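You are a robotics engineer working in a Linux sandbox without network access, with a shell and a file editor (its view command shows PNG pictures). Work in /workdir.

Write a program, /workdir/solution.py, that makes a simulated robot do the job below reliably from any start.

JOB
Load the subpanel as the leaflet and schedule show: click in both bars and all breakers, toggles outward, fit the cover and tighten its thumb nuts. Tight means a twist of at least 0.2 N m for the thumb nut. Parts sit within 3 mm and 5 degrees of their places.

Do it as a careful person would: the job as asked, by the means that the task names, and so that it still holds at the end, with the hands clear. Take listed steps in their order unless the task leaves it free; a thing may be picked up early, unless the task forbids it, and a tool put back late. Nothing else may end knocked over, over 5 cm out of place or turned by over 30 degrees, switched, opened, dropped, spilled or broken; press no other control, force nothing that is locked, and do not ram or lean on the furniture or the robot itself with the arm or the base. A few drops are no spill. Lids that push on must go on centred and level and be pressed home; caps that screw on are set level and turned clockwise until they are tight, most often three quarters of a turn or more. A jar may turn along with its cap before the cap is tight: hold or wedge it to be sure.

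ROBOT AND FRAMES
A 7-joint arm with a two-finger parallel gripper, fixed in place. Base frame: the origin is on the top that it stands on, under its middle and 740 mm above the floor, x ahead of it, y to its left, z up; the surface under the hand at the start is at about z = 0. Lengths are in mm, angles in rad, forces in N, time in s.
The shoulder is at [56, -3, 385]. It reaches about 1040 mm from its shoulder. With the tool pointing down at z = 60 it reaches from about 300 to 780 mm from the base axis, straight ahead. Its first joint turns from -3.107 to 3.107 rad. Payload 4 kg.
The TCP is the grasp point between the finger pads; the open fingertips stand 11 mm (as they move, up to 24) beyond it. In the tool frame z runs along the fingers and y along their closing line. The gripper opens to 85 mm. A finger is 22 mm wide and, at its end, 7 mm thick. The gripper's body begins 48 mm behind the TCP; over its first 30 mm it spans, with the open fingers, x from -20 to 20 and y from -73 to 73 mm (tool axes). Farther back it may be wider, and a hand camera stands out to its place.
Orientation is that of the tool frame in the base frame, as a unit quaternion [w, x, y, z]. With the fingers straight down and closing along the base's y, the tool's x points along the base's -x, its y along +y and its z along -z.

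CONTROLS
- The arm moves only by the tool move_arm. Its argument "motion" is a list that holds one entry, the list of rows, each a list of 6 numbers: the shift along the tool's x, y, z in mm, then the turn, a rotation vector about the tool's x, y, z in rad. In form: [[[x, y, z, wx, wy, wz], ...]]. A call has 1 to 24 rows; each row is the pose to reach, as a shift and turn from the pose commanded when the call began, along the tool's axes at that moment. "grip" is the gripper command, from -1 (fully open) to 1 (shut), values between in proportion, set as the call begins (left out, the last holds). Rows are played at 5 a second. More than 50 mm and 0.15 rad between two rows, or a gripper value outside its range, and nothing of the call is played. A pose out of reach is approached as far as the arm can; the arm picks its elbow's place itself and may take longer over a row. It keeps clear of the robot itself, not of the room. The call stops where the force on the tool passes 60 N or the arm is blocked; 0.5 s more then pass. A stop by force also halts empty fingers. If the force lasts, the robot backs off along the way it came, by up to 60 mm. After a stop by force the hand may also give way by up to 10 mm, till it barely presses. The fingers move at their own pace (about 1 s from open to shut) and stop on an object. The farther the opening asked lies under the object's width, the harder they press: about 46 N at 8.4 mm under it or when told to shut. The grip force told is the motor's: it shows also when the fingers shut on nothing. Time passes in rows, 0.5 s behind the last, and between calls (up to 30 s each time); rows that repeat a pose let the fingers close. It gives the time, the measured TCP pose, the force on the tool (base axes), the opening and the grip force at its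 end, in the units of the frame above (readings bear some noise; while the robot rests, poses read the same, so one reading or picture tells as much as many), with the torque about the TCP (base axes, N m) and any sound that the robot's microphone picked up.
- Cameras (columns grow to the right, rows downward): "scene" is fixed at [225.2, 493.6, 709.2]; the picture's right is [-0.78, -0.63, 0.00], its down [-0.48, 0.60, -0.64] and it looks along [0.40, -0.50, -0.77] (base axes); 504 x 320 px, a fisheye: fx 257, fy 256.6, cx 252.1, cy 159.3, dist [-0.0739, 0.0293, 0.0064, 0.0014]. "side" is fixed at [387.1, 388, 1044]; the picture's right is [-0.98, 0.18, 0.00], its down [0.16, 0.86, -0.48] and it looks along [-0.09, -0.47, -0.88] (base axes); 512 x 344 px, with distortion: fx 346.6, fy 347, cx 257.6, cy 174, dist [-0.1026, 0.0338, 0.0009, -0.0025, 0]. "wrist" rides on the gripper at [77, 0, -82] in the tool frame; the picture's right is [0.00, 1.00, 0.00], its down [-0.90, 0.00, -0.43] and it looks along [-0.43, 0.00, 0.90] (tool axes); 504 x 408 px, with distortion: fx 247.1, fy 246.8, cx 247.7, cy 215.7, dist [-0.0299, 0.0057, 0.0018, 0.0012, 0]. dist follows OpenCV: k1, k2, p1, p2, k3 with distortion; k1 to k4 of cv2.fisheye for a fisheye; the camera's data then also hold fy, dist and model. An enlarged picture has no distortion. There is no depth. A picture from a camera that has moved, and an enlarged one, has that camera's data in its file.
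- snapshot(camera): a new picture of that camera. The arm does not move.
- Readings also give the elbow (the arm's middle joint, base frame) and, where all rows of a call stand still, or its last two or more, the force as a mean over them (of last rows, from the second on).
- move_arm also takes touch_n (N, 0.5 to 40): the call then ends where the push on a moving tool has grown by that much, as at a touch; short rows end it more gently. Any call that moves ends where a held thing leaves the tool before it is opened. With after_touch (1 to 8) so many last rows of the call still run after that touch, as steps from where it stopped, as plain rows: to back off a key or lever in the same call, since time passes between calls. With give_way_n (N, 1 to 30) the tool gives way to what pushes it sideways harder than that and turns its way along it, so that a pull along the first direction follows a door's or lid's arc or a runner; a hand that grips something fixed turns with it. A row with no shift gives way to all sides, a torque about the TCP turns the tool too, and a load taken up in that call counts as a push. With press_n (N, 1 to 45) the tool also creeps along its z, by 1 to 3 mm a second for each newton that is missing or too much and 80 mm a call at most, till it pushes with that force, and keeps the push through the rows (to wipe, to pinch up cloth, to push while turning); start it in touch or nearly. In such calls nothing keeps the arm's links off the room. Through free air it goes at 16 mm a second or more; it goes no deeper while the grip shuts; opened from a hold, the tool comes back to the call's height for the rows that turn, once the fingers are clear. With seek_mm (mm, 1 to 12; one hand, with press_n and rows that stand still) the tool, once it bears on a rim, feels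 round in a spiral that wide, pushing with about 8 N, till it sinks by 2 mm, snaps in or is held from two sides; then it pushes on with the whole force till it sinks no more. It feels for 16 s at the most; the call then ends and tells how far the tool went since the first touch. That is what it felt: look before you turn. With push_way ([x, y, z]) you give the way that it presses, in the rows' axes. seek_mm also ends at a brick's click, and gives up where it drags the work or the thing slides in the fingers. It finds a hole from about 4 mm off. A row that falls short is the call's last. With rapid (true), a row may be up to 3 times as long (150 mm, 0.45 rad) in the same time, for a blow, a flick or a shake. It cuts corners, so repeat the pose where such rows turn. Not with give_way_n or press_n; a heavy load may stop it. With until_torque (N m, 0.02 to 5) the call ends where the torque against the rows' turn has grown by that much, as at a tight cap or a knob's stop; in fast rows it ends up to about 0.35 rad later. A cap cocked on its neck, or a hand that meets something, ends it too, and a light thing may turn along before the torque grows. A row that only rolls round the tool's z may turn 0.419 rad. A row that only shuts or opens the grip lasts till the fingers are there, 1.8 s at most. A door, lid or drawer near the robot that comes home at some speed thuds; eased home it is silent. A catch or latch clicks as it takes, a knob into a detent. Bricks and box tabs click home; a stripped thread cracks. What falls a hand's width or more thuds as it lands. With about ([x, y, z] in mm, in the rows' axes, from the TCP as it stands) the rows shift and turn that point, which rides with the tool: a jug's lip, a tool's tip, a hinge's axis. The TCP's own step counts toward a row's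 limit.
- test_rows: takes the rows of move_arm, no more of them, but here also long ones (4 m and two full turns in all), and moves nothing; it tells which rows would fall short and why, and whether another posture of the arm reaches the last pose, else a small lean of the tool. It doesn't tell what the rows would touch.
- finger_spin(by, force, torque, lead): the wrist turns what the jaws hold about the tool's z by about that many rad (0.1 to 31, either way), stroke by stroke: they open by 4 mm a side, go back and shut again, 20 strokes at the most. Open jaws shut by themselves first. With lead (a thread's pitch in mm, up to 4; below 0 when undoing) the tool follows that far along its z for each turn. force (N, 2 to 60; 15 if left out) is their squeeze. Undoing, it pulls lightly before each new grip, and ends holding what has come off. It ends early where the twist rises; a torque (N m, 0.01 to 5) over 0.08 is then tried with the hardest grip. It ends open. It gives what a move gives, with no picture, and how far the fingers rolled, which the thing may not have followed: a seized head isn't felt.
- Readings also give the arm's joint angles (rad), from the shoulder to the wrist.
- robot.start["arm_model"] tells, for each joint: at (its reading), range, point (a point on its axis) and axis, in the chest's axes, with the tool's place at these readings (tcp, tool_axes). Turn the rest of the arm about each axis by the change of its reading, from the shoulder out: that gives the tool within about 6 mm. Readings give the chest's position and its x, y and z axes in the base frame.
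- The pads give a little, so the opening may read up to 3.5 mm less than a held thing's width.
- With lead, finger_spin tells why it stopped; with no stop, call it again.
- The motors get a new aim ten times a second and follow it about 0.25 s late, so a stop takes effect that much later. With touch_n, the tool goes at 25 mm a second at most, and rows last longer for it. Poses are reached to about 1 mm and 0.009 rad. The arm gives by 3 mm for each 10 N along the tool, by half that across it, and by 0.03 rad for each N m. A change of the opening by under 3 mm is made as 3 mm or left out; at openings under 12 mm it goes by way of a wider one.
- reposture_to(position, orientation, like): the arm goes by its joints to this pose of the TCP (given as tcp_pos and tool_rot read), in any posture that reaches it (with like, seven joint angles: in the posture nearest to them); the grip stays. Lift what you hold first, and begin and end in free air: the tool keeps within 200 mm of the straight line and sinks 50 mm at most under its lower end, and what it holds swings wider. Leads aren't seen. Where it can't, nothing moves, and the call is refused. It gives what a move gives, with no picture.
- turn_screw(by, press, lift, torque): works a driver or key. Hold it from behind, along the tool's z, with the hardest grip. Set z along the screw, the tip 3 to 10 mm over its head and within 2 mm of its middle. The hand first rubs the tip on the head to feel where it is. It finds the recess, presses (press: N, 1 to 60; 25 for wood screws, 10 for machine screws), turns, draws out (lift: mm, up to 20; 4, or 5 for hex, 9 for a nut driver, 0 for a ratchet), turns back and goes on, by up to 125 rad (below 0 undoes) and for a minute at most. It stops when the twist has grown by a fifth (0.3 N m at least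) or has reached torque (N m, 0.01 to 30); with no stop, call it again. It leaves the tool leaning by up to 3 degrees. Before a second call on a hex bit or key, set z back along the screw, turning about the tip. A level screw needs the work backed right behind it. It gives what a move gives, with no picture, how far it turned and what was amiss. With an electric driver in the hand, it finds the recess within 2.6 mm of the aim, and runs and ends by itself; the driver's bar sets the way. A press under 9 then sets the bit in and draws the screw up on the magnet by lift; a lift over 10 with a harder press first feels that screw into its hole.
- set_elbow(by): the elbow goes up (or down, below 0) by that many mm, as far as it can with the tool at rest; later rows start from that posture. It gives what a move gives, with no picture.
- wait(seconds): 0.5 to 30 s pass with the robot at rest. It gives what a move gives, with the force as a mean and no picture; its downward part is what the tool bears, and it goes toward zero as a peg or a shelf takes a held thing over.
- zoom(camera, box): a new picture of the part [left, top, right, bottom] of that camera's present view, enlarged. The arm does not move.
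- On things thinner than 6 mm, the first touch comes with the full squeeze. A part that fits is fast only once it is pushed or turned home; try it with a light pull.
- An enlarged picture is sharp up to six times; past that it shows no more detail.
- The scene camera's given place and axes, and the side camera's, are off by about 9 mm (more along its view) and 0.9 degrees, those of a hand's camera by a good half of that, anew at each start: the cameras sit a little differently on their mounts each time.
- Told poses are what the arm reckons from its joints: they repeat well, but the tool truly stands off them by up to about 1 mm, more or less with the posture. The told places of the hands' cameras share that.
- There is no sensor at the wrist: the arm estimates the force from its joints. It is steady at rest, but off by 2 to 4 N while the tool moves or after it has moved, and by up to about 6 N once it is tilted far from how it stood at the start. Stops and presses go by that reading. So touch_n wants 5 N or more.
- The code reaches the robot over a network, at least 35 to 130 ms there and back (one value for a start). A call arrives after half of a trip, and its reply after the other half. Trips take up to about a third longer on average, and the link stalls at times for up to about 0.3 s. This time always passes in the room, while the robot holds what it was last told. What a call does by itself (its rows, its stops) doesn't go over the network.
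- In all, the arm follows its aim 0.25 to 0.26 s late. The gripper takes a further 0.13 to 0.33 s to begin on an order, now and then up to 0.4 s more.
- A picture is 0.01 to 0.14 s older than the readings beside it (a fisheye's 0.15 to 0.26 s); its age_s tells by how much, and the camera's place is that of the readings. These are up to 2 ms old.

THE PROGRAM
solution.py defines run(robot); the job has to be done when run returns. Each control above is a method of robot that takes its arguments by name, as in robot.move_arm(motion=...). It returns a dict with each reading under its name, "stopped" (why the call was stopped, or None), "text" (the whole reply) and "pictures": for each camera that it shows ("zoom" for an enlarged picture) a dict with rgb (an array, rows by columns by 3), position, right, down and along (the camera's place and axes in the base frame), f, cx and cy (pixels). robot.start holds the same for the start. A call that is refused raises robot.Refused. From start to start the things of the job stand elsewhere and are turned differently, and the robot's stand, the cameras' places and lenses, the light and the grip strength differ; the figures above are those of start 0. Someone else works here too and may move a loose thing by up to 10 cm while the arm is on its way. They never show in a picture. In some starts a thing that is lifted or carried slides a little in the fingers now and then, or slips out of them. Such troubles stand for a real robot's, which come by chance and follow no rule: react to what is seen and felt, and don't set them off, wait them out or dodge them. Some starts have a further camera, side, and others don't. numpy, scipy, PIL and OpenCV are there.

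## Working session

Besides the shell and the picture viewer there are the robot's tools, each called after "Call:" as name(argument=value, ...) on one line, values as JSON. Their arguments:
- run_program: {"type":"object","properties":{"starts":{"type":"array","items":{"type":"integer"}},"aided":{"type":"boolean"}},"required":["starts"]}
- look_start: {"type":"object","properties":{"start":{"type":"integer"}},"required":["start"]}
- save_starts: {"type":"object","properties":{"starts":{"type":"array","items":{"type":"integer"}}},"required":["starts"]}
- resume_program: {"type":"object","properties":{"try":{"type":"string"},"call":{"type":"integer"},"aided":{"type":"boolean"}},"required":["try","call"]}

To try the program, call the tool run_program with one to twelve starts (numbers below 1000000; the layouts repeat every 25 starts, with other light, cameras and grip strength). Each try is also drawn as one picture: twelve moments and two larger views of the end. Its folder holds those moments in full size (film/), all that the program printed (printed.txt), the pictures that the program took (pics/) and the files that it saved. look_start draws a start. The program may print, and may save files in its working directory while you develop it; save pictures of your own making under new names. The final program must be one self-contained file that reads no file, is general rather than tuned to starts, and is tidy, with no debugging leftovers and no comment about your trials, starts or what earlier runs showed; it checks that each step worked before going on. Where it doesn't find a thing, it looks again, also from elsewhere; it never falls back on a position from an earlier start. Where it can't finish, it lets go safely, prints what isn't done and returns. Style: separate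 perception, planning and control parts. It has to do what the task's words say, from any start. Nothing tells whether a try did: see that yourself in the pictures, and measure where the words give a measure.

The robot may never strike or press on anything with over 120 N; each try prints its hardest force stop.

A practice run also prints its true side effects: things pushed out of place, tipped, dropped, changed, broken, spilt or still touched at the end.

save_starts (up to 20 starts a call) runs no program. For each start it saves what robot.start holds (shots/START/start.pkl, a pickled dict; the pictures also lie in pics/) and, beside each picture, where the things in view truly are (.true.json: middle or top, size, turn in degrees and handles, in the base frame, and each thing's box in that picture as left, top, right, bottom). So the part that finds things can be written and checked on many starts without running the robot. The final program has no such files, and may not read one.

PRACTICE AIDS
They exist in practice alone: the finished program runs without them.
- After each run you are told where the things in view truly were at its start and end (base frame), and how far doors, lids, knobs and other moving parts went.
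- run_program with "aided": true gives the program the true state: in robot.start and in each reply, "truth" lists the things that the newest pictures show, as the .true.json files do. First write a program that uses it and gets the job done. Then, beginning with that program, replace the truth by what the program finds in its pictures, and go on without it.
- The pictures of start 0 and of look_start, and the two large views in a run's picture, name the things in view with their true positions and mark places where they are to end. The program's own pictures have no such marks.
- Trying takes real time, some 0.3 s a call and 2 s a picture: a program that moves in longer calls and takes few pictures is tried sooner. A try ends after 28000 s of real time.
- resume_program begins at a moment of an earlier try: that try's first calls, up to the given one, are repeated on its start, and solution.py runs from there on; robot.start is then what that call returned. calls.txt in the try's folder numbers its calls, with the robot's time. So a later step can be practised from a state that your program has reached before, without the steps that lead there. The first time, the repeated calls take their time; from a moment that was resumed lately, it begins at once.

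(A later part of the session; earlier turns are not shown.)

```bash
cd /workdir && cat src/d_search.py
```

```text
# ======================================================================================
# Perception: searching the table for things
# ======================================================================================

def shade(rgb):
    """Lightness, warmth (red over blue) and greenness of colours, each on a log scale."""
    return np.log(np.asarray(rgb, np.float32) + 8) @ np.float32([[1 / 3, 1, -0.5], [1 / 3, 0, 1], [1 / 3, -1, -0.5]])


def table_shade(views):
    """The shade of the wooden top, which makes up the warmer part of the ground round the robot."""
    ground = np.array([radius * heading(angle) for radius in range(200, 600, 20) for angle in range(-90, 90, 3)])
    shades = np.vstack([shade(view.colours(ground[view.shows(ground, Boxes())])) for view in views])
    return np.median(shades[shades[:, 1] > np.percentile(shades[:, 1], 45)], axis=0)


class PlanMap:
    """The edges and tints that several pictures agree on, as seen from straight above, level by level."""
    WAYS = 12
    GREY, NOT_GREY, WARM, NOT_WARM = range(WAYS, WAYS + 4)

    def __init__(self, views, table, low, high, cell, blockers=Boxes()):
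        self.views, self.table, self.blockers = views, table, blockers
        self.low, self.cell = np.array(low[:2], float), cell
        self.size = ((np.array(high[:2]) - self.low) / cell).astype(int) // 4 * 4
        self.levels = {}

    def layer(self, view, height):
        """One picture laid flat at this height: edge directions (as doubled angles), warmth and weight."""
        columns, rows = ((np.arange(n // 4) * 4 + 1.5) * self.cell + start for n, start in zip(self.size, self.low))
        points = np.stack(np.meshgrid(columns, rows, height), -1)[:, :, 0]
        steepness = unit(view.eye - points)[..., 2]
        usable = view.frames(points, 6) & (steepness > 0.55)
        if not usable.any():
            return 0.0
        usable[usable] = ~(view.fingers.grown(3) + self.blockers).hide(points[usable], view.eye)
        weight = cv2.erode((usable * steepness ** 4).astype(np.float32), np.ones((2, 2)))
        pixels, weight = (cv2.resize(a.astype(np.float32), self.size) for a in (view.project(points), weight))
        per_cell = self.cell * view.focal[0] / (view.eye[2] - height)
        flat = view.sample(cv2.GaussianBlur(view.tone, (0, 0), 0.4 * per_cell), pixels)
        dx, dy = cv2.Sobel(flat, -1, 1, 0, scale=1 / 8), cv2.Sobel(flat, -1, 0, 1, scale=1 / 8)
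        xx, yy, xy = (cv2.transform(a * b, np.ones((1, 3))) for a, b in ((dx, dx), (dy, dy), (dx, dy)))
        energy = xx + yy + 0.45 ** 2
        warmth = 2 * np.log(flat[..., 0] / flat[..., 2]) - self.table[1]
        return np.stack([(xx - yy) / energy, 2 * xy / energy, warmth, np.ones_like(xx)]) * weight

    def level(self, height):
        """Votes (up to 100) in each cell for an edge facing each of the ways, and for the tints."""
        if height not in self.levels:
            total = np.zeros((4, *self.size[::-1]), np.float32)
            for view in self.views:
                total += self.layer(view, height)
            cos, sin, warmth, sure = total / (total[3] + 0.03)
            doubled = 2 * np.pi * np.arange(self.WAYS) / self.WAYS
            edges = [np.maximum(cos * np.cos(a) + sin * np.sin(a), -0.2) for a in doubled]
            grey, warm = (np.clip(10 * sign * warmth - 1.4, -1, 1) * sure for sign in (-1, 1))
            self.levels[height] = [(100 * image).astype(np.int16) for image in edges + [grey, -grey, warm, -warm]]
        return self.levels[height]

    def match(self, shape, rest, count):
        """The most likely poses of a shape that rests like this."""
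        points, facing, tint = plan_marks(shape, rest)
        levels = [self.level(int(round(z / 8) * 8)) for z in points[:, 2]]
        radius = np.linalg.norm(points[:, :2], axis=1).max()
        pad = int(radius / self.cell) + 2
        padded = {id(level): [np.pad(image, pad) for image in level] for level in {id(l): l for l in levels}.values()}
        width, depth = self.size
        best, best_yaw = np.zeros((depth, width), np.int16), np.zeros((depth, width), np.float32)
        for yaw in np.arange(-180, 180, np.degrees(1.5 * self.cell / radius)):
            cells = np.rint(apply(turn(Z, yaw), points)[:, :2] / self.cell).astype(int) + pad
            ways = np.rint((facing + np.radians(yaw)) / np.pi * self.WAYS).astype(int) % self.WAYS
            votes = np.zeros_like(best)
            for level, channel, (u, v) in zip(levels, np.where(tint, tint, ways), cells):
                votes += padded[id(level)][channel][v:v + depth, u:u + width]
            best_yaw[votes > best] = yaw
            np.maximum(best, votes, out=best)
        found = []
        for _ in range(count):
            v, u = np.unravel_index(best.argmax(), best.shape)
            if best[v, u] < 15 * len(points):
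                break
            pose = shift(*(self.low + self.cell * np.array([u, v])), 0) @ turn(Z, best_yaw[v, u]) @ rest
            found.append(Fit(pose, best[v, u] / 100 / len(points)))
            cv2.circle(best, (int(u), int(v)), int(max(0.3 * radius, 12) / self.cell), 0, -1)
        return found


def plan_marks(shape, rest):
    """What a resting shape shows from above: points, with the way that the edge there faces or
    else the tint to be found there. Points just round the shape are to show the table."""
    def some(rows, count):
        return np.resize(dice.permutation(rows), (count * bool(len(rows)), 5))

    dice = np.random.default_rng(0)
    points, tangents = apply(rest, shape.points), shape.tangents @ rest[:3, :3].T
    upper = shape.outline & (abs(tangents[:, 2]) < 0.1) & (points[:, 2] > 1)
    for side in range(0, 360, 90):
        eye = apply(inverse(rest), 5000 * Z + 100 * heading(side))
        upper &= ~shape.body.grown(-0.15).hide(shape.sharp + 0.5 * rest[2, :3], eye)
    marks = [some(np.column_stack([points, np.arctan2(tangents[:, 0], -tangents[:, 1]), 0 * upper])[upper], 96)]

    body, margin = shape.body.at(rest), 2 + 0.03 * shape.radius
    spots = dice.uniform(-1, 1, (3000, 3)) * (shape.radius + 4 * margin) * (X + Y)
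    tops = spots + body.top(spots)[:, None] * Z
    around = np.array([body.top(spots + margin * k * heading(a)) > 0 for k in (1, 3) for a in range(0, 360, 45)])
    warm = (shape.warm.at(rest).distance(tops) < 1.5).any(0)
    inner = around[:8].all(0) & (tops[:, 2] > 0)
    beside = around[8:].any(0) & ~around[:8].any(0) & (tops[:, 2] == 0)
    outside = PlanMap.NOT_GREY if (inner & ~warm).any() else PlanMap.NOT_WARM
    for chosen, tint in ((inner & ~warm, PlanMap.GREY), (inner & warm, PlanMap.WARM), (beside, outside)):
        marks.append(some(np.column_stack([tops, 0 * warm, tint + 0 * warm])[chosen], 32))
    marks = np.vstack(marks)
    return marks[:, :3], marks[:, 3], marks[:, 4].astype(int)


def shown_share(view, shape, pose, blockers):
    return view.shows(apply(pose, shape.points[::len(shape.points) // 30 + 1]) + 0.5 * Z, blockers).mean()


def covered(view, points, blockers):
    """Tells round which points on the table a picture shows enough to find a part there."""
    framed = np.all([view.shows(points + 30 * heading(angle), Boxes()) for angle in range(0, 360, 90)], axis=0)
    return framed & view.shows(points, blockers) & (unit(view.eye - points)[:, 2] > 0.72)


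def best_views(views, shape, pose, blockers, count=3):
    """The pictures that show most of a thing, and most sharply."""
    worth = np.array([shown_share(view, shape, pose, blockers) ** 2 / view.grain(pose[:3, 3]) for view in views])
    return [views[i] for i in np.argsort(-worth)[:count] if worth[i] > 0.15 * worth.max()]


def face_shades(boxes, share, solids, views, steepest=-0.5):
    """The shades that pictures show on the faces of some boxes; `steepest` leaves out upright faces."""
    points, normals = boxes.faces(share)
    shades = [np.zeros((0, 3))]
    for view in views:
        facing = points[((unit(view.eye - points) * normals).sum(1) > 0.35) & (normals[:, 2] > steepest)]
        shades.append(shade(view.colours(facing[view.shows(facing, solids)])))
    return np.vstack(shades)


def breaker_misfits(model, pose, views, blockers, table):
    """How badly the colours of body and toggle suit each kind of breaker of this width."""
    boxes = model.shape.body.at(pose)
    body = face_shades(boxes[1:3], 0.6, boxes + blockers, views, steepest=0.5)
    toggle = face_shades(boxes[3:], 0.45, boxes + blockers, views)
    misfits = {}
    for kind in (kind for kind in KINDS if kind.model is model):
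        misfits[kind] = abs(np.median(body[:, 0]) - table[0] - kind.lightness) if len(body) else 0.5
        if len(body) and len(toggle):
            seen, due = np.array([np.median(toggle, 0) - np.median(body, 0), kind.toggle]) * [0.4, 1, 2]
            misfits[kind] += np.linalg.norm(seen - due * np.clip(seen @ due / (due @ due), 0.6, 1.6))
        else:
            misfits[kind] += 0.25
    return misfits


def screw_evidence(shape, pose, views, blockers):
    """Above 0 where the pictures show screws on the bar's top or a plain bottom, below 0 for the opposite."""
    along = np.arange(5 - shape.high[1], shape.high[1] - 5, 0.5).reshape(-1, 20)
    evidence = 0.0
    for view, (height, sign) in itertools.product(views, ((17.6, 1), (-0.2, -1))):
        points = apply(pose, along[..., None] * Y + height * Z)
        slant = sign * unit(view.eye - points[:, 10]) @ pose[:3, 2]
        usable = (slant > 0.3) & (view.grain(points[0, 0]) < 2.2 * slant)
        usable &= view.shows(points[:, 0], blockers) & view.shows(points[:, -1], blockers)
        if usable.sum() >= 3:
            profile = shade(view.colours(points[usable])).mean(0)
            ripple = np.linalg.norm(np.fft.rfft(profile, axis=0)[1:4]) / 10
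            evidence += sign * np.clip(np.log(ripple / 0.025), -1, 1)
    return evidence


@dataclass(eq=False)
class Part:
    model: Model
    pose: np.ndarray
    score: float = 0.0
    misfits: dict = field(default_factory=dict)     # how badly it suits each kind
    grain: float = np.inf                           # mm per pixel in the sharpest picture of it
    screws: float = 0.0                             # how clearly a bar's screws were seen

    @property
    def kind(self):
        return min(self.misfits, key=self.misfits.get)

    @property
    def sharp(self):
        return self.grain < (1.5 if self.model is PLATE else 1.0)

    @property
    def lodged(self):
        """Whether it lies on or against something, and not flat on the table."""
        return abs(self.pose[2, :3]).max() < 0.999 or self.body.corners()[:, 2].min() > 3.5

    @property
    def middle(self):
        return apply(self.pose, self.model.shape.middle)

    @property
    def body(self):
        return self.model.shape.body.at(self.pose)

    @property
    def hull(self):
        """The body, with the cover counted as one block."""
        return box(145, 125, (0, 18)).at(self.pose) if self.model is PLATE else self.body


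def leading(guesses):
    """The guesses that are promising and not far behind a rival at the same spot."""
    middles, scores = np.array([guess.middle[:2] for guess in guesses]), np.array([guess.score for guess in guesses])
    return [guess for guess, middle in zip(guesses, middles)
            if guess.score > max(0.3, scores[np.linalg.norm(middles - middle, axis=1) < 25].max() - 0.12)]


def judge(model, guess, views, blockers, table):
    """Fits a part near the guess. An upright breaker has the same outline either way round."""
    views = best_views(views, model.shape, guess, blockers)
    yaws = (0, 180) if model in BREAKERS and guess[2, 2] > 0.9 else (0,)
    return max((score_part(model, guess @ turn(Z, yaw), views, blockers, table) for yaw in yaws),
               key=lambda part: part.score)


def score_part(model, guess, views, blockers, table):
    """The part that fits near the guess, scored by its edges and its colours."""
    shape = model.shape
    found = fit(shape, guess, views, FLAT, 5, blockers)
    part = Part(model, found.pose, misfits={kind: 0.0 for kind in KINDS if kind.model is model})
    warmth = face_shades(part.body[:3] if model in BREAKERS else part.body, 0.7, part.body + blockers, views)[:, 1]
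    if found.score > 0.2 and len(warmth):
        tinted = (warmth - table[1]) * (1 if len(shape.warm) else -1) > 0.08
        part.score = found.score * min(1, found.seen / 0.2) * min(1, tinted.mean() / 0.7)
        part.grain = min(view.grain(part.middle) for view in views)
    if part.score and model in BREAKERS:
        part.misfits = breaker_misfits(model, part.pose, views, blockers, table)
        part.score -= 0.25 * min(part.misfits[part.kind], 0.8)
    if part.score and model in BARS:
        part.screws = screw_evidence(shape, part.pose, views, blockers)
        if part.screws < 0:
            part.pose, part.screws = part.pose @ about(8.5 * Z, turn(Y, 180)), -part.screws
    return part


class Scene:
    """What is known of the worktop: the panel, the boards behind it, and the parts."""
    FAMILIES = ((PLATE,), BREAKERS, (LONG,), (SHORT,), (KNOB,))

    def __init__(self, table):
        self.table = table
        self.panel, self.boards = None, {}
        self.loose, self.fitted = [], []

    def fixtures(self):
        return solid(STAND, FENCE.at(self.panel), *(shape.body.at(pose) for shape, pose in self.boards.items()))

    def solids(self, without=None, with_panel=True):
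        parts = [part.body for part in self.loose + self.fitted if part is not without]
        return solid(self.fixtures(), *parts, *([PANEL.body.at(self.panel)] if with_panel else []))

    def assembly(self):
        """The shape of the panel with the bars and the breakers that are in it."""
        parts = solid(*(part.body for part in self.fitted if part.model in BARS + BREAKERS)).at(inverse(self.panel))
        return Shape(PANEL.body + parts, step=7, bevel=0.35, drawn=PANEL.drawn + parts)

    def move_panel(self, pose):
        """Takes over a newer sighting of the panel, which stays flat on the table."""
        pose = flattened(pose)
        for part in self.fitted:
            part.pose = pose @ inverse(self.panel) @ part.pose
        self.panel = pose

    def region(self):
        corners = box(630, (-400, 440), 0).at(self.panel).corners()
        return np.maximum(corners.min(0)[:2], REACH[0]), np.minimum(corners.max(0)[:2], REACH[1])

    def ground(self):
        """Points all over the part of the worktop where something may lie within reach."""
        points = apply(self.panel, [(x, y, 10) for x in range(-600, 601, 40) for y in range(-340, 421, 40)])
        taken = (self.fixtures() + PANEL_HULL.at(self.panel)).distance(points).min(0) < 15
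        return points[~taken & (np.linalg.norm((points - SHOULDER)[:, :2], axis=1) < 900)]

    def candidates(self, kind, doubtful):
        """The loose parts that are of this kind, or may be for all that was seen of them."""
        family = next(family for family in self.FAMILIES if kind.model in family)
        return [part for part in self.loose
                if part.kind is kind or part.model in family and (doubtful or not part.sharp)]

    def panel_guesses(self, views):
        return [found.pose for found in PlanMap(views, self.table, *REACH, 5.0).match(PANEL, SAME, 3)]

    def find_boards(self, views):
        """Looks for the leaflet and the schedule, which stand behind the panel and face its front."""
        guesses = [self.panel @ shift(x, y, 0) for x in range(-500, 501, 40) for y in range(200, 321, 40)]
        self.boards = {}
        for shape in (LEAFLET, SCHEDULE_BOARD):
            blockers = self.fixtures() + PANEL_HULL.at(self.panel)
            fits = [fit(shape, guess, best_views(views, shape, guess, blockers, 2), FLAT, 30, blockers)
                    for guess, gap in zip(guesses, shape.body.gaps(guesses, blockers)) if gap > -15]
            found = max(fits, key=lambda each: each.weight, default=Fit(SAME))
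            if found.score > 0.35:
                self.boards[shape] = found.pose

    def track(self, views):
        """Refits the loose parts in view; drops and returns those that are no longer there."""
        gone = []
        for part in self.loose:
            blockers = self.solids(without=part)
            if max(shown_share(view, part.model.shape, part.pose, blockers) for view in views) > 0.75:
                now = judge(part.model, part.pose, views, blockers, self.table)
                if now.score > LIKELY and now.grain < 1.5 * part.grain:
                    vars(part).update(vars(now))
                elif now.score < UNLIKELY:
                    gone.append(part)
        self.loose = [part for part in self.loose if part not in gone]
        return gone

    def search(self, views, low, high, models, thorough=False):
        """Adds the parts of these models that the pictures show in a region, or corrects them.
        A thorough search also tries the places and the ways to lie that only a fall brings about."""
        fixed, plan = self.fixtures() + PANEL_HULL.at(self.panel), None
        for family in self.FAMILIES:
            if not any(model in models and self.due(model) for model in family):
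                continue
            if PLATE in family:
                self.search_map(PlanMap(views, self.table, low, high, 5.0, fixed), family, thorough)
            else:
                plan = plan or PlanMap(views, self.table, low, high, 3.0, fixed if thorough else fixed + self.cover())
                self.search_map(plan, family, thorough)
        for model in MODELS:
            if sum(part.model is model and part.score > SURE for part in self.loose) >= self.due(model):
                self.loose = [part for part in self.loose if part.model is not model or part.score > SURE]

    def due(self, model):
        """How many parts of this model are still to be fitted."""
        return sum(place.kind.model is model for place in PLACES) - sum(part.model is model for part in self.fitted)

    def cover(self):
        return solid(*(part.hull for part in self.loose if part.model is PLATE))

    def search_map(self, plan, family, thorough):
        guesses = [Part(model, found.pose, found.score) for model in family
                   for rest in model.rests(model.lying + model.fallen * thorough)
                   for found in plan.match(model.shape, rest, 20 if family is BREAKERS else 6)]
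        rivals = {}
        for guess in leading([guess for guess in guesses if guess.body.gaps(SAME, plan.blockers)[0] > -7]):
            beside = [part.body for part in self.loose if part.body.gaps(SAME, guess.body)[0] > -4]
            part = judge(guess.model, guess.pose, plan.views, solid(plan.blockers, *beside), self.table)
            rivals[part] = np.clip(guess.score - LIKELY, 0, 0.17) * (family is BREAKERS)
        for part in sorted(rivals, key=lambda rival: -rival.score):
            on_cover = part.model is not PLATE and part.body.gaps(SAME, self.cover())[0] < -3
            needed = SURE if on_cover else LIKELY - rivals[part]        # less where the plan speaks strongly for it
            if part.score > needed and part.body.gaps(SAME, plan.blockers)[0] > -3:
                self.admit(replace(part, pose=shift(2 * on_cover * Z) @ part.pose))

    def admit(self, part):
        """Takes a sighting in, unless it overlaps a part that is better founded."""
        def merit(sighting):
            return sighting.score * {LONG: 0.6, SHORT: 0.6, KNOB: 0.45}.get(sighting.model, 1)

        clashes = [other for other in self.loose if part.body.gaps(SAME, other.body)[0] < -4
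                   or part.model is other.model is PLATE]
        if all(merit(part) > merit(other) and part.grain < 1.5 * other.grain for other in clashes):
            self.loose = [other for other in self.loose if other not in clashes] + [part]


SURE, LIKELY, UNLIKELY = 0.5, 0.33, 0.2     # scores
REACH = (-450, -950), (950, 950)
```

```bash
cd /workdir && cat src/b_things.py
```

```text
# ======================================================================================
# The robot's and the job's things
# ======================================================================================

FULL_OPENING = 85.0
CAMERA_ON_TOOL = frame([76.9, 0, -81.4], Y, np.array([-0.4303, 0, 0.9027]))


def fingertip(opening):
    """How far the fingertips stand beyond the TCP: they swing forward as they close."""
    return np.sqrt(57.5 ** 2 - (opening / 2 - 5.5) ** 2) - 33.2


def link(a, b, half_width, half_thickness):
    """A finger link between two (y, z) points of the tool frame."""
    a, b = np.array([0, *a]), np.array([0, *b])
    return box(half_width, half_thickness, np.linalg.norm(b - a) / 2).at(frame((a + b) / 2, X, b - a))


@lru_cache(maxsize=None)
def fingers(opening):
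    pad, tip = opening / 2, fingertip(opening)
    swing = np.arccos((pad - 5.5) / 57.5) - 0.98
    knuckle = (30.6 + 31.8 * np.cos(swing), 31.8 * np.sin(swing) - 83.3)
    return mirrored(solid(
        box(11, (pad, pad + 7.5), (tip - 15, tip)),
        box(11, (pad, pad + 13), (tip - 38, tip - 15)),
        box(14, (pad + 1, pad + 15), (tip - 52, tip - 37)),
        link((pad + 8, tip - 42), (pad + 30, tip - 51), 14, 7),
        link((13, -78), (pad + 8, tip - 44), 20, 6),
        link((pad + 26, tip - 51), knuckle, 14, 7),
        box(14, (25, knuckle[0] + 7), (-95, knuckle[1] + 5))), Y)


@lru_cache(maxsize=None)
def hand(opening):
    """Fingers, palm, camera and wrist in the tool frame."""
    return fingers(opening) + solid(box(30, 38, (-90, -64)), box(39, 39, (-150, -90)), box(42, 42, (-350, -150)),
                                    box((35, 102), 26, (-135, -70)), box((35, 85), 46, (-185, -145)))


class Shape:
    """A solid with points along the edges that a camera can see on it: those of its boxes, and
    rings (middle, radius, normal). `warm` is the part that is copper or yellow; the rest is grey."""

    def __init__(self, body, step, bevel=0.0, rings=(), drawn=None, warm=Boxes()):
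        self.body, self.warm = body, warm
        self.drawn = body if drawn is None else drawn
        corners = body.corners()
        self.low, self.high = corners.min(0), corners.max(0)
        self.middle, self.radius = (self.low + self.high) / 2, np.linalg.norm(self.high - self.low) / 2
        rows = [self.box_edges(step, bevel)] + [self.ring_edge(step, *ring) for ring in rings]
        self.sharp, self.points, pieces, self.discs = (np.vstack(column) for column in zip(*rows))
        self.tangents, self.lengths = unit(pieces), np.linalg.norm(pieces, axis=1)
        self.outline = ~self.discs.any(1)       # `discs` holds radius times normal for the small rings

    def box_edges(self, step, bevel):
        rows = []
        for middle, half, axes in zip(self.drawn.middle, self.drawn.half, self.drawn.axes):
            for along, s, t in itertools.product(range(3), (-1, 1), (-1, 1)):
                count = int(2 * (half[along] - 1) / step + 0.6)
                u, v = s * axes[:, along - 1], t * axes[:, along - 2]
                for k in range(count):
                    run = (half[along] - 1) * ((2 * k + 1) / count - 1)
                    rows.append([middle + run * axes[:, along] + half[along - 1] * u + half[along - 2] * v,
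                                 axes[:, along] * 2 * half[along] / count, u, v])
        point, piece, u, v = np.reshape(rows, (-1, 4, 3)).transpose(1, 0, 2)
        filled = sum((self.drawn.distance(point + 0.2 * (s * u + t * v)) == 0).any(0).astype(int)
                     for s, t in itertools.product((-1, 1), (-1, 1)))
        rounded = point - bevel * (u + v) * (filled == 1)[:, None]
        keep = filled % 2 == 1
        return point[keep], rounded[keep], piece[keep], 0 * point[keep]

    @staticmethod
    def ring_edge(step, middle, radius, normal=Z):
        pose = frame(middle, Y, normal)
        angles = np.linspace(0, 360, max(6, int(2 * np.pi * radius / step)), endpoint=False)
        points = apply(pose, [radius * heading(angle) for angle in angles])
        pieces = np.cross(normal, points - middle) * 2 * np.pi / len(angles)
        return points, points, pieces, np.tile(normal * radius * (radius < 5), (len(angles), 1))


# The panel's frame: x to the right, y to the back where the lugs are, origin under its middle.
PITCH, COLUMN, SLOT_FLOOR = 25.4, 41.5, 14.0
BAR_COLUMN, BAR_FLOOR = 113.0, 38.0
STUD, STUD_TOP, COVER_SEAT = 107.0, 84.0, 66.0
THREAD = 6.1        # so many turns, of 1 mm each, take a thumb nut home


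def bar_holder(x, half_length):
    lips = mirrored(mirrored(box((7.7, 10.2), (20, half_length + 3.1), (BAR_FLOOR, 41.7)), X)
                    + box(7.7, (half_length + 0.7, half_length + 3.1), (BAR_FLOOR, 41.7)), Y)
    return (box(10.2, half_length + 3.1, (4, BAR_FLOOR)) + lips).at(shift(x, 0, 0))


def panel_shape():
    walls = mirrored(box((142.3, 144.8), 124.8, (4, 65.6)), X) + mirrored(box(142.3, (122.3, 124.8), (4, 65.6)), Y)
    slots = solid(box(84, 91, (4, SLOT_FLOOR)), mirrored(box((80.3, 84), 90, (SLOT_FLOOR, 21.4)), X),
                  *[box(80.3, (k * PITCH - 1, k * PITCH + 1), (SLOT_FLOOR, 18.8)) for k in np.arange(-3.5, 4)])
    bus = box(2.4, 89.5, (SLOT_FLOOR, 25.4))
    body = solid(box(144.8, 124.8, (0, 4)), walls, slots, bus, bar_holder(-BAR_COLUMN, 70),
                 bar_holder(BAR_COLUMN, 45), mirrored(box((27.3, 52.3), (98, 115), (4, 29)), X))
    studs = mirrored(box(5.5, (STUD - 5.5, STUD + 5.5), (4, COVER_SEAT))
                     + box(3, (STUD - 3, STUD + 3), (COVER_SEAT, STUD_TOP)), Y)
    return Shape(body + studs + mirrored(box((33, 47), (100, 114), (29, 35)), X), step=9, drawn=body, warm=bus)


def cover_shape():
    plate = solid(mirrored(box((64.1, 145), 125, (0, 2)), X), mirrored(box(64.1, (91, 125), (0, 2)), Y),
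                  box(19.1, 91, (0, 2)))
    holes = [(np.array([0, side * STUD, 2.0]), 3.9) for side in (-1, 1)]
    return Shape(plate + box(8, 66, (2, 18)), step=8, rings=holes, drawn=plate)


def breaker_shape(poles):
    """Origin under its middle; the toggle sits toward +x, which is to face outward."""
    half = poles * PITCH / 2 - 0.3
    body = solid(box(38, half - 1.4, (0, 5.4)), box(38, half, (5.4, 44)), box(21, half, (44, 58)),
                 box((1.2, 13.9), half - 4.3, (58, 68)))
    return Shape(body, step=4, bevel=0.35)


def bar_shape(length, terminals, copper):
    """Origin under its middle, long along y, the screws on top and the wire holes in the sides."""
    body, rings = box(7, length / 2, (0, 17)), []
    for y in 10.16 * (np.arange(terminals) - (terminals - 1) / 2):
        rings += [(np.array([0, y, 18]), 2.9)] + [(np.array([x, y, 8.5]), 1.9, X) for x in (-7, 7)]
    return Shape(body + box(3, length / 2 - 6, (17, 18)), step=4, bevel=0.15, rings=rings, drawn=body,
                 warm=body if copper else Boxes())


def nut_shape():
    body = solid(*[box(12.4, 3.4, (0, 14)).at(turn(Z, angle)) for angle in range(0, 180, 30)])
    return Shape(body, step=2.5, drawn=Boxes(), rings=[(14 * Z, 12.7), (0 * Z, 12.7), (14 * Z, 3.2)], warm=body)


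def board_shape(width, span, lean, foot, printed):
    """A sheet that leans back from its foot, which is the origin, with printed fields."""
    sheet = box(width / 2, span, (-3, 0)).at(turn(X, 90 - lean))
    return Shape(sheet + foot, step=10, drawn=sheet + printed.at(turn(X, 90 - lean)))


PANEL, COVER, NUT = panel_shape(), cover_shape(), nut_shape()
SINGLE, DOUBLE = breaker_shape(1), breaker_shape(2)
LONG_BAR, SHORT_BAR = bar_shape(140, 13, copper=False), bar_shape(90, 8, copper=True)
LEAFLET = board_shape(420, (8, 308), 30, box(210, (5, 190), (0, 8)), box(200, (102, 189), (0, 0.3)))
STAND = solid(box((-90, 121), (-130, 216), (67, 101)), box(22, 22, (101, 1200)).at(shift(-55, 161, 0)),
              *[box(127, 34, (0, 67)).at(turn(Z, angle)) for angle in range(0, 180, 30)],
              box(50, 50, (101, 440)).at(shift(60, 0, 0)))
PANEL_HULL = box(144.8, 124.8, (0, 65.6))
# The work keeps within this far of the panel, which stands in the middle of the worktop.
FENCE = mirrored(box((670, 2000), 2000, (0, 1200)), X) + mirrored(box(670, (540, 2000), (0, 1200)), Y)


def resting(shape, tip):
    """The pose in which the shape, tipped over like this, lies on the table above the origin."""
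    corners = apply(tip, shape.body.corners())
    middle = (corners.min(0) + corners.max(0)) / 2
    return shift(-middle[0], -middle[1], -corners[:, 2].min()) @ tip


@dataclass(eq=False)
class Grip:
    pose: np.ndarray        # of the tool, in the part's frame
    width: float
    drawback: float = 0.0
    firm: bool = True       # whether the part can be pressed home by it
    play: float = 0.0       # how much wider the part may come to lie askew between the pads

    def opening(self, in_panel=False):
        """How far the fingers stand open to come to the part and to leave it."""
        return int(min(self.width + max(6 if in_panel else 12, self.play + 7), FULL_OPENING))


def pinches(closing, width, toward_hand, tip, drawback=0.0, firm=True):
    """The two grips, one for each side of the camera, that put the fingertips' middle at `tip`."""
    return [Grip(frame(tip + fingertip(width) * toward_hand, side * np.cross(closing, toward_hand), -toward_hand),
                 width, drawback, firm) for side in (1, -1)]


def sine_cosine(degrees):
    return np.sin(np.radians(degrees)), np.cos(np.radians(degrees))


def breaker_grips(shape):
    """By the ends of the raised block, either within its width, to go in beside a neighbour, or
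    clear of the table when it lies on its side; or else by the body or a shoulder."""
    half, grips = shape.high[1], pinches(X, 42, Z, 45.7 * Z)
    for side, angle in itertools.product((-1, 1), (8, 15, 22, 30, 37)):
        sin, cos = sine_cosine(angle)
        across = min(0, half - 1.7 - 11 * cos - 12.3 * sin / cos)
        grips += pinches(X, 42, side * sin * Y + cos * Z, side * across * Y + (45.7 + 11 * sin) * Z, 0.5 * sin * cos)
    for side, angle in itertools.product((-1, 1), range(0, 136, 15)):
        sin, cos = sine_cosine(angle)
        across = max(3.5 - half + 11 * abs(cos), half - 25)
        if 15 <= angle <= 105:
            tip = side * across * Y + (45.7 + 11 * sin + 1.3 * max(0, -cos) * (half - across)) * Z
            grips += pinches(X, 42, side * sin * Y + cos * Z, tip, 0.5 * abs(cos))
        grips += pinches(X, 76, side * sin * Y + cos * Z, side * across * Y + 26 * Z, 0.8, False)
        grips += pinches(Y, 2 * half, side * sin * X + cos * Z, 12 * side * sin * X + (26 + 10 * cos) * Z, 0.8, False)
    for side, end, angle in itertools.product((-1, 1), (-1, 1), range(0, 76, 15)):
        sin, cos = sine_cosine(angle)
        tip = end * (23 + 11 * cos) * X + side * max(3.5 - half + 11 * sin, half - 25) * Y + 22 * Z
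        grips += pinches(Z, 44, end * sin * X + side * cos * Y, tip, 1.2, False)
    return grips


def bar_grips(shape):
    """By the sides, which fits into the holder, or by top and bottom."""
    grips, end = [], shape.high[1] - 12
    for angle, along in itertools.product(range(-60, 61, 15), (-end, -16, 0, 16, end)):
        sin, cos = sine_cosine(angle)
        rise, drawback = 11 * abs(sin), 0.6 * sin ** 2 + abs(along) / 40
        grips += pinches(X, 14, sin * Y + cos * Z, (along - 4 * sin) * Y + (4.5 + rise) * Z, drawback, abs(along) < 20)
        for side in (-1, 1):
            tip = (along - 4 * sin) * Y + side * (rise - 4.5) * X + 9 * Z
            grips += pinches(Z, 18, sin * Y + side * cos * X, tip, drawback, False)
    return grips


def tilted_grips(width, height, tilts, yaws, lead=4):
    """Grips from above across x, the fingertips' lowest corner at this height. The more they are tilted,
    the farther past the middle they reach, by `lead`."""
    grips = []
    for tilt, yaw in itertools.product(tilts, yaws):
        (sin, cos), spin = sine_cosine(tilt), turn(Z, yaw)
        tip = -np.clip(lead * sin, -7, 7) * Y + (height + 11 * abs(sin)) * Z
        grips += pinches(apply(spin, X), width, apply(spin, sin * Y + cos * Z), apply(spin, tip), 2 * sin ** 2)
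    return grips


@dataclass(eq=False)
class Model:
    """A shape of part, with the ways that it can be gripped, lie on the table, and be turned in its place."""
    shape: Shape
    grips: list
    hover: float                # how far over its place it is held to be measured
    yaws: tuple = (0,)
    lying: tuple = (SAME,)      # how it may be found
    fallen: tuple = ()          # how else it may lie after a fall
    parked: tuple = (SAME,)     # how it may be set down

    def rests(self, tips):
        return [resting(self.shape, tip) for tip in tips]


ON_SIDE, ON_END = (turn(X, 90), turn(X, -90)), (turn(Y, 90), turn(Y, -90))
ONE_POLE, TWO_POLE = (Model(shape, breaker_grips(shape), 76, (0,), (SAME, *ON_SIDE), ON_END, (SAME, *ON_SIDE))
                      for shape in (SINGLE, DOUBLE))
LONG, SHORT = (Model(shape, bar_grips(shape), 45, (0, 180), (SAME, turn(Y, 90)), (),
                     (SAME, turn(Y, 90), turn(Y, -90), turn(X, 90), turn(X, -90))) for shape in (LONG_BAR, SHORT_BAR))
PLATE = Model(COVER, tilted_grips(16, 4.5, range(-40, 41, 10), [0]), 32, (0, 180))
KNOB = Model(NUT, tilted_grips(25, 2.5, range(-40, 41, 10), range(0, 180, 30)), 42, range(0, 360, 30))
BREAKERS, BARS = (ONE_POLE, TWO_POLE), (LONG, SHORT)
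MODELS = (PLATE, *BREAKERS, *BARS, KNOB)


@dataclass(eq=False)
class Kind:
    """A kind of part. Breakers differ in how light the body is against the table, and in the
    toggle's shade against the body."""
    name: str
    model: Model
    lightness: float = None
    toggle: tuple = None


DRYER = Kind('dryer breaker', TWO_POLE, -0.55, (0.12, -0.05, 0.3))
RANGE = Kind('range breaker', TWO_POLE, 0.13, (-0.32, 0.97, -0.04))
FIFTEEN = Kind('15 A breaker', ONE_POLE, -0.55, (0.21, -0.49, -0.08))
TWENTY = Kind('20 A breaker', ONE_POLE, 0.13, (-0.45, 0.74, -0.29))
GROUND_FAULT = Kind('ground fault breaker', ONE_POLE, 0.5, (-1.3, 0.0, 0.0))
ARC_FAULT = Kind('arc fault breaker', ONE_POLE, 0.5, (-0.76, -0.14, -0.23))
NEUTRAL_BAR, GROUND_BAR = Kind('neutral bar', LONG), Kind('ground bar', SHORT)
PANEL_COVER, THUMB_NUT = Kind('cover', PLATE), Kind('thumb nut', KNOB)
KINDS = [DRYER, RANGE, FIFTEEN, TWENTY, GROUND_FAULT, ARC_FAULT, NEUTRAL_BAR, GROUND_BAR, PANEL_COVER, THUMB_NUT]


@dataclass(eq=False)
class Place:
    """Where a part belongs, in the panel's frame."""
    kind: Kind
    pose: np.ndarray
    where: str


def column(name, side, kinds):
    """The places of one column of the schedule, from the lugs to the front, toggles outward."""
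    places, edge = [], 3.5 * PITCH
    for number, kind in enumerate(kinds, 1):
        width = PITCH * (2 if kind.model is TWO_POLE else 1)
        pose = shift(side * COLUMN, edge - width / 2, SLOT_FLOOR) @ turn(Z, 90 - 90 * side)
        places.append(Place(kind, pose, f'{name} column, place {number}'))
        edge -= width
    return places


# In the leaflet's order.
PLACES = [Place(NEUTRAL_BAR, shift(-BAR_COLUMN, 0, BAR_FLOOR), 'left holder'),
          Place(GROUND_BAR, shift(BAR_COLUMN, 0, BAR_FLOOR), 'right holder'),
          *column('left', -1, [DRYER, FIFTEEN, GROUND_FAULT, FIFTEEN, FIFTEEN, GROUND_FAULT]),
          *column('right', 1, [TWENTY, ARC_FAULT, TWENTY, RANGE, ARC_FAULT, TWENTY]),
          Place(PANEL_COVER, shift(0, 0, COVER_SEAT), 'on the studs'),
          Place(THUMB_NUT, shift(0, STUD, COVER_SEAT + 2), 'back stud'),
          Place(THUMB_NUT, shift(0, -STUD, COVER_SEAT + 2), 'front stud')]


def schedule_entry(place):
    """The field that the schedule shows for a breaker, and the label in it."""
    side, (_, along, _) = np.sign(place.pose[0, 3]), place.pose[:3, 3]
    half = 1.083 * place.kind.model.shape.high[1] - 0.4
    entry = box((5 * side, 99 * side), half, (0, 0.3)) + box((55 * side, 89 * side), half - 5, (0.3, 0.6))
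    return entry.at(shift(0, 135.5 + 1.083 * along, 0))


SCHEDULE_BOARD = board_shape(220, (15, 315), 25, box(80, (-8, 70), (0, 20)),
                             solid(*(schedule_entry(place) for place in PLACES if place.kind.model in BREAKERS)))
# What shows of the loaded panel through the cover.
LOADED = Shape(solid(*(place.kind.model.shape.body.at(place.pose) for place in PLACES if place.kind.model in BREAKERS)),
               step=5, bevel=0.35, rings=[(np.array([0, side * STUD, STUD_TOP]), 3.0) for side in (-1, 1)])
```

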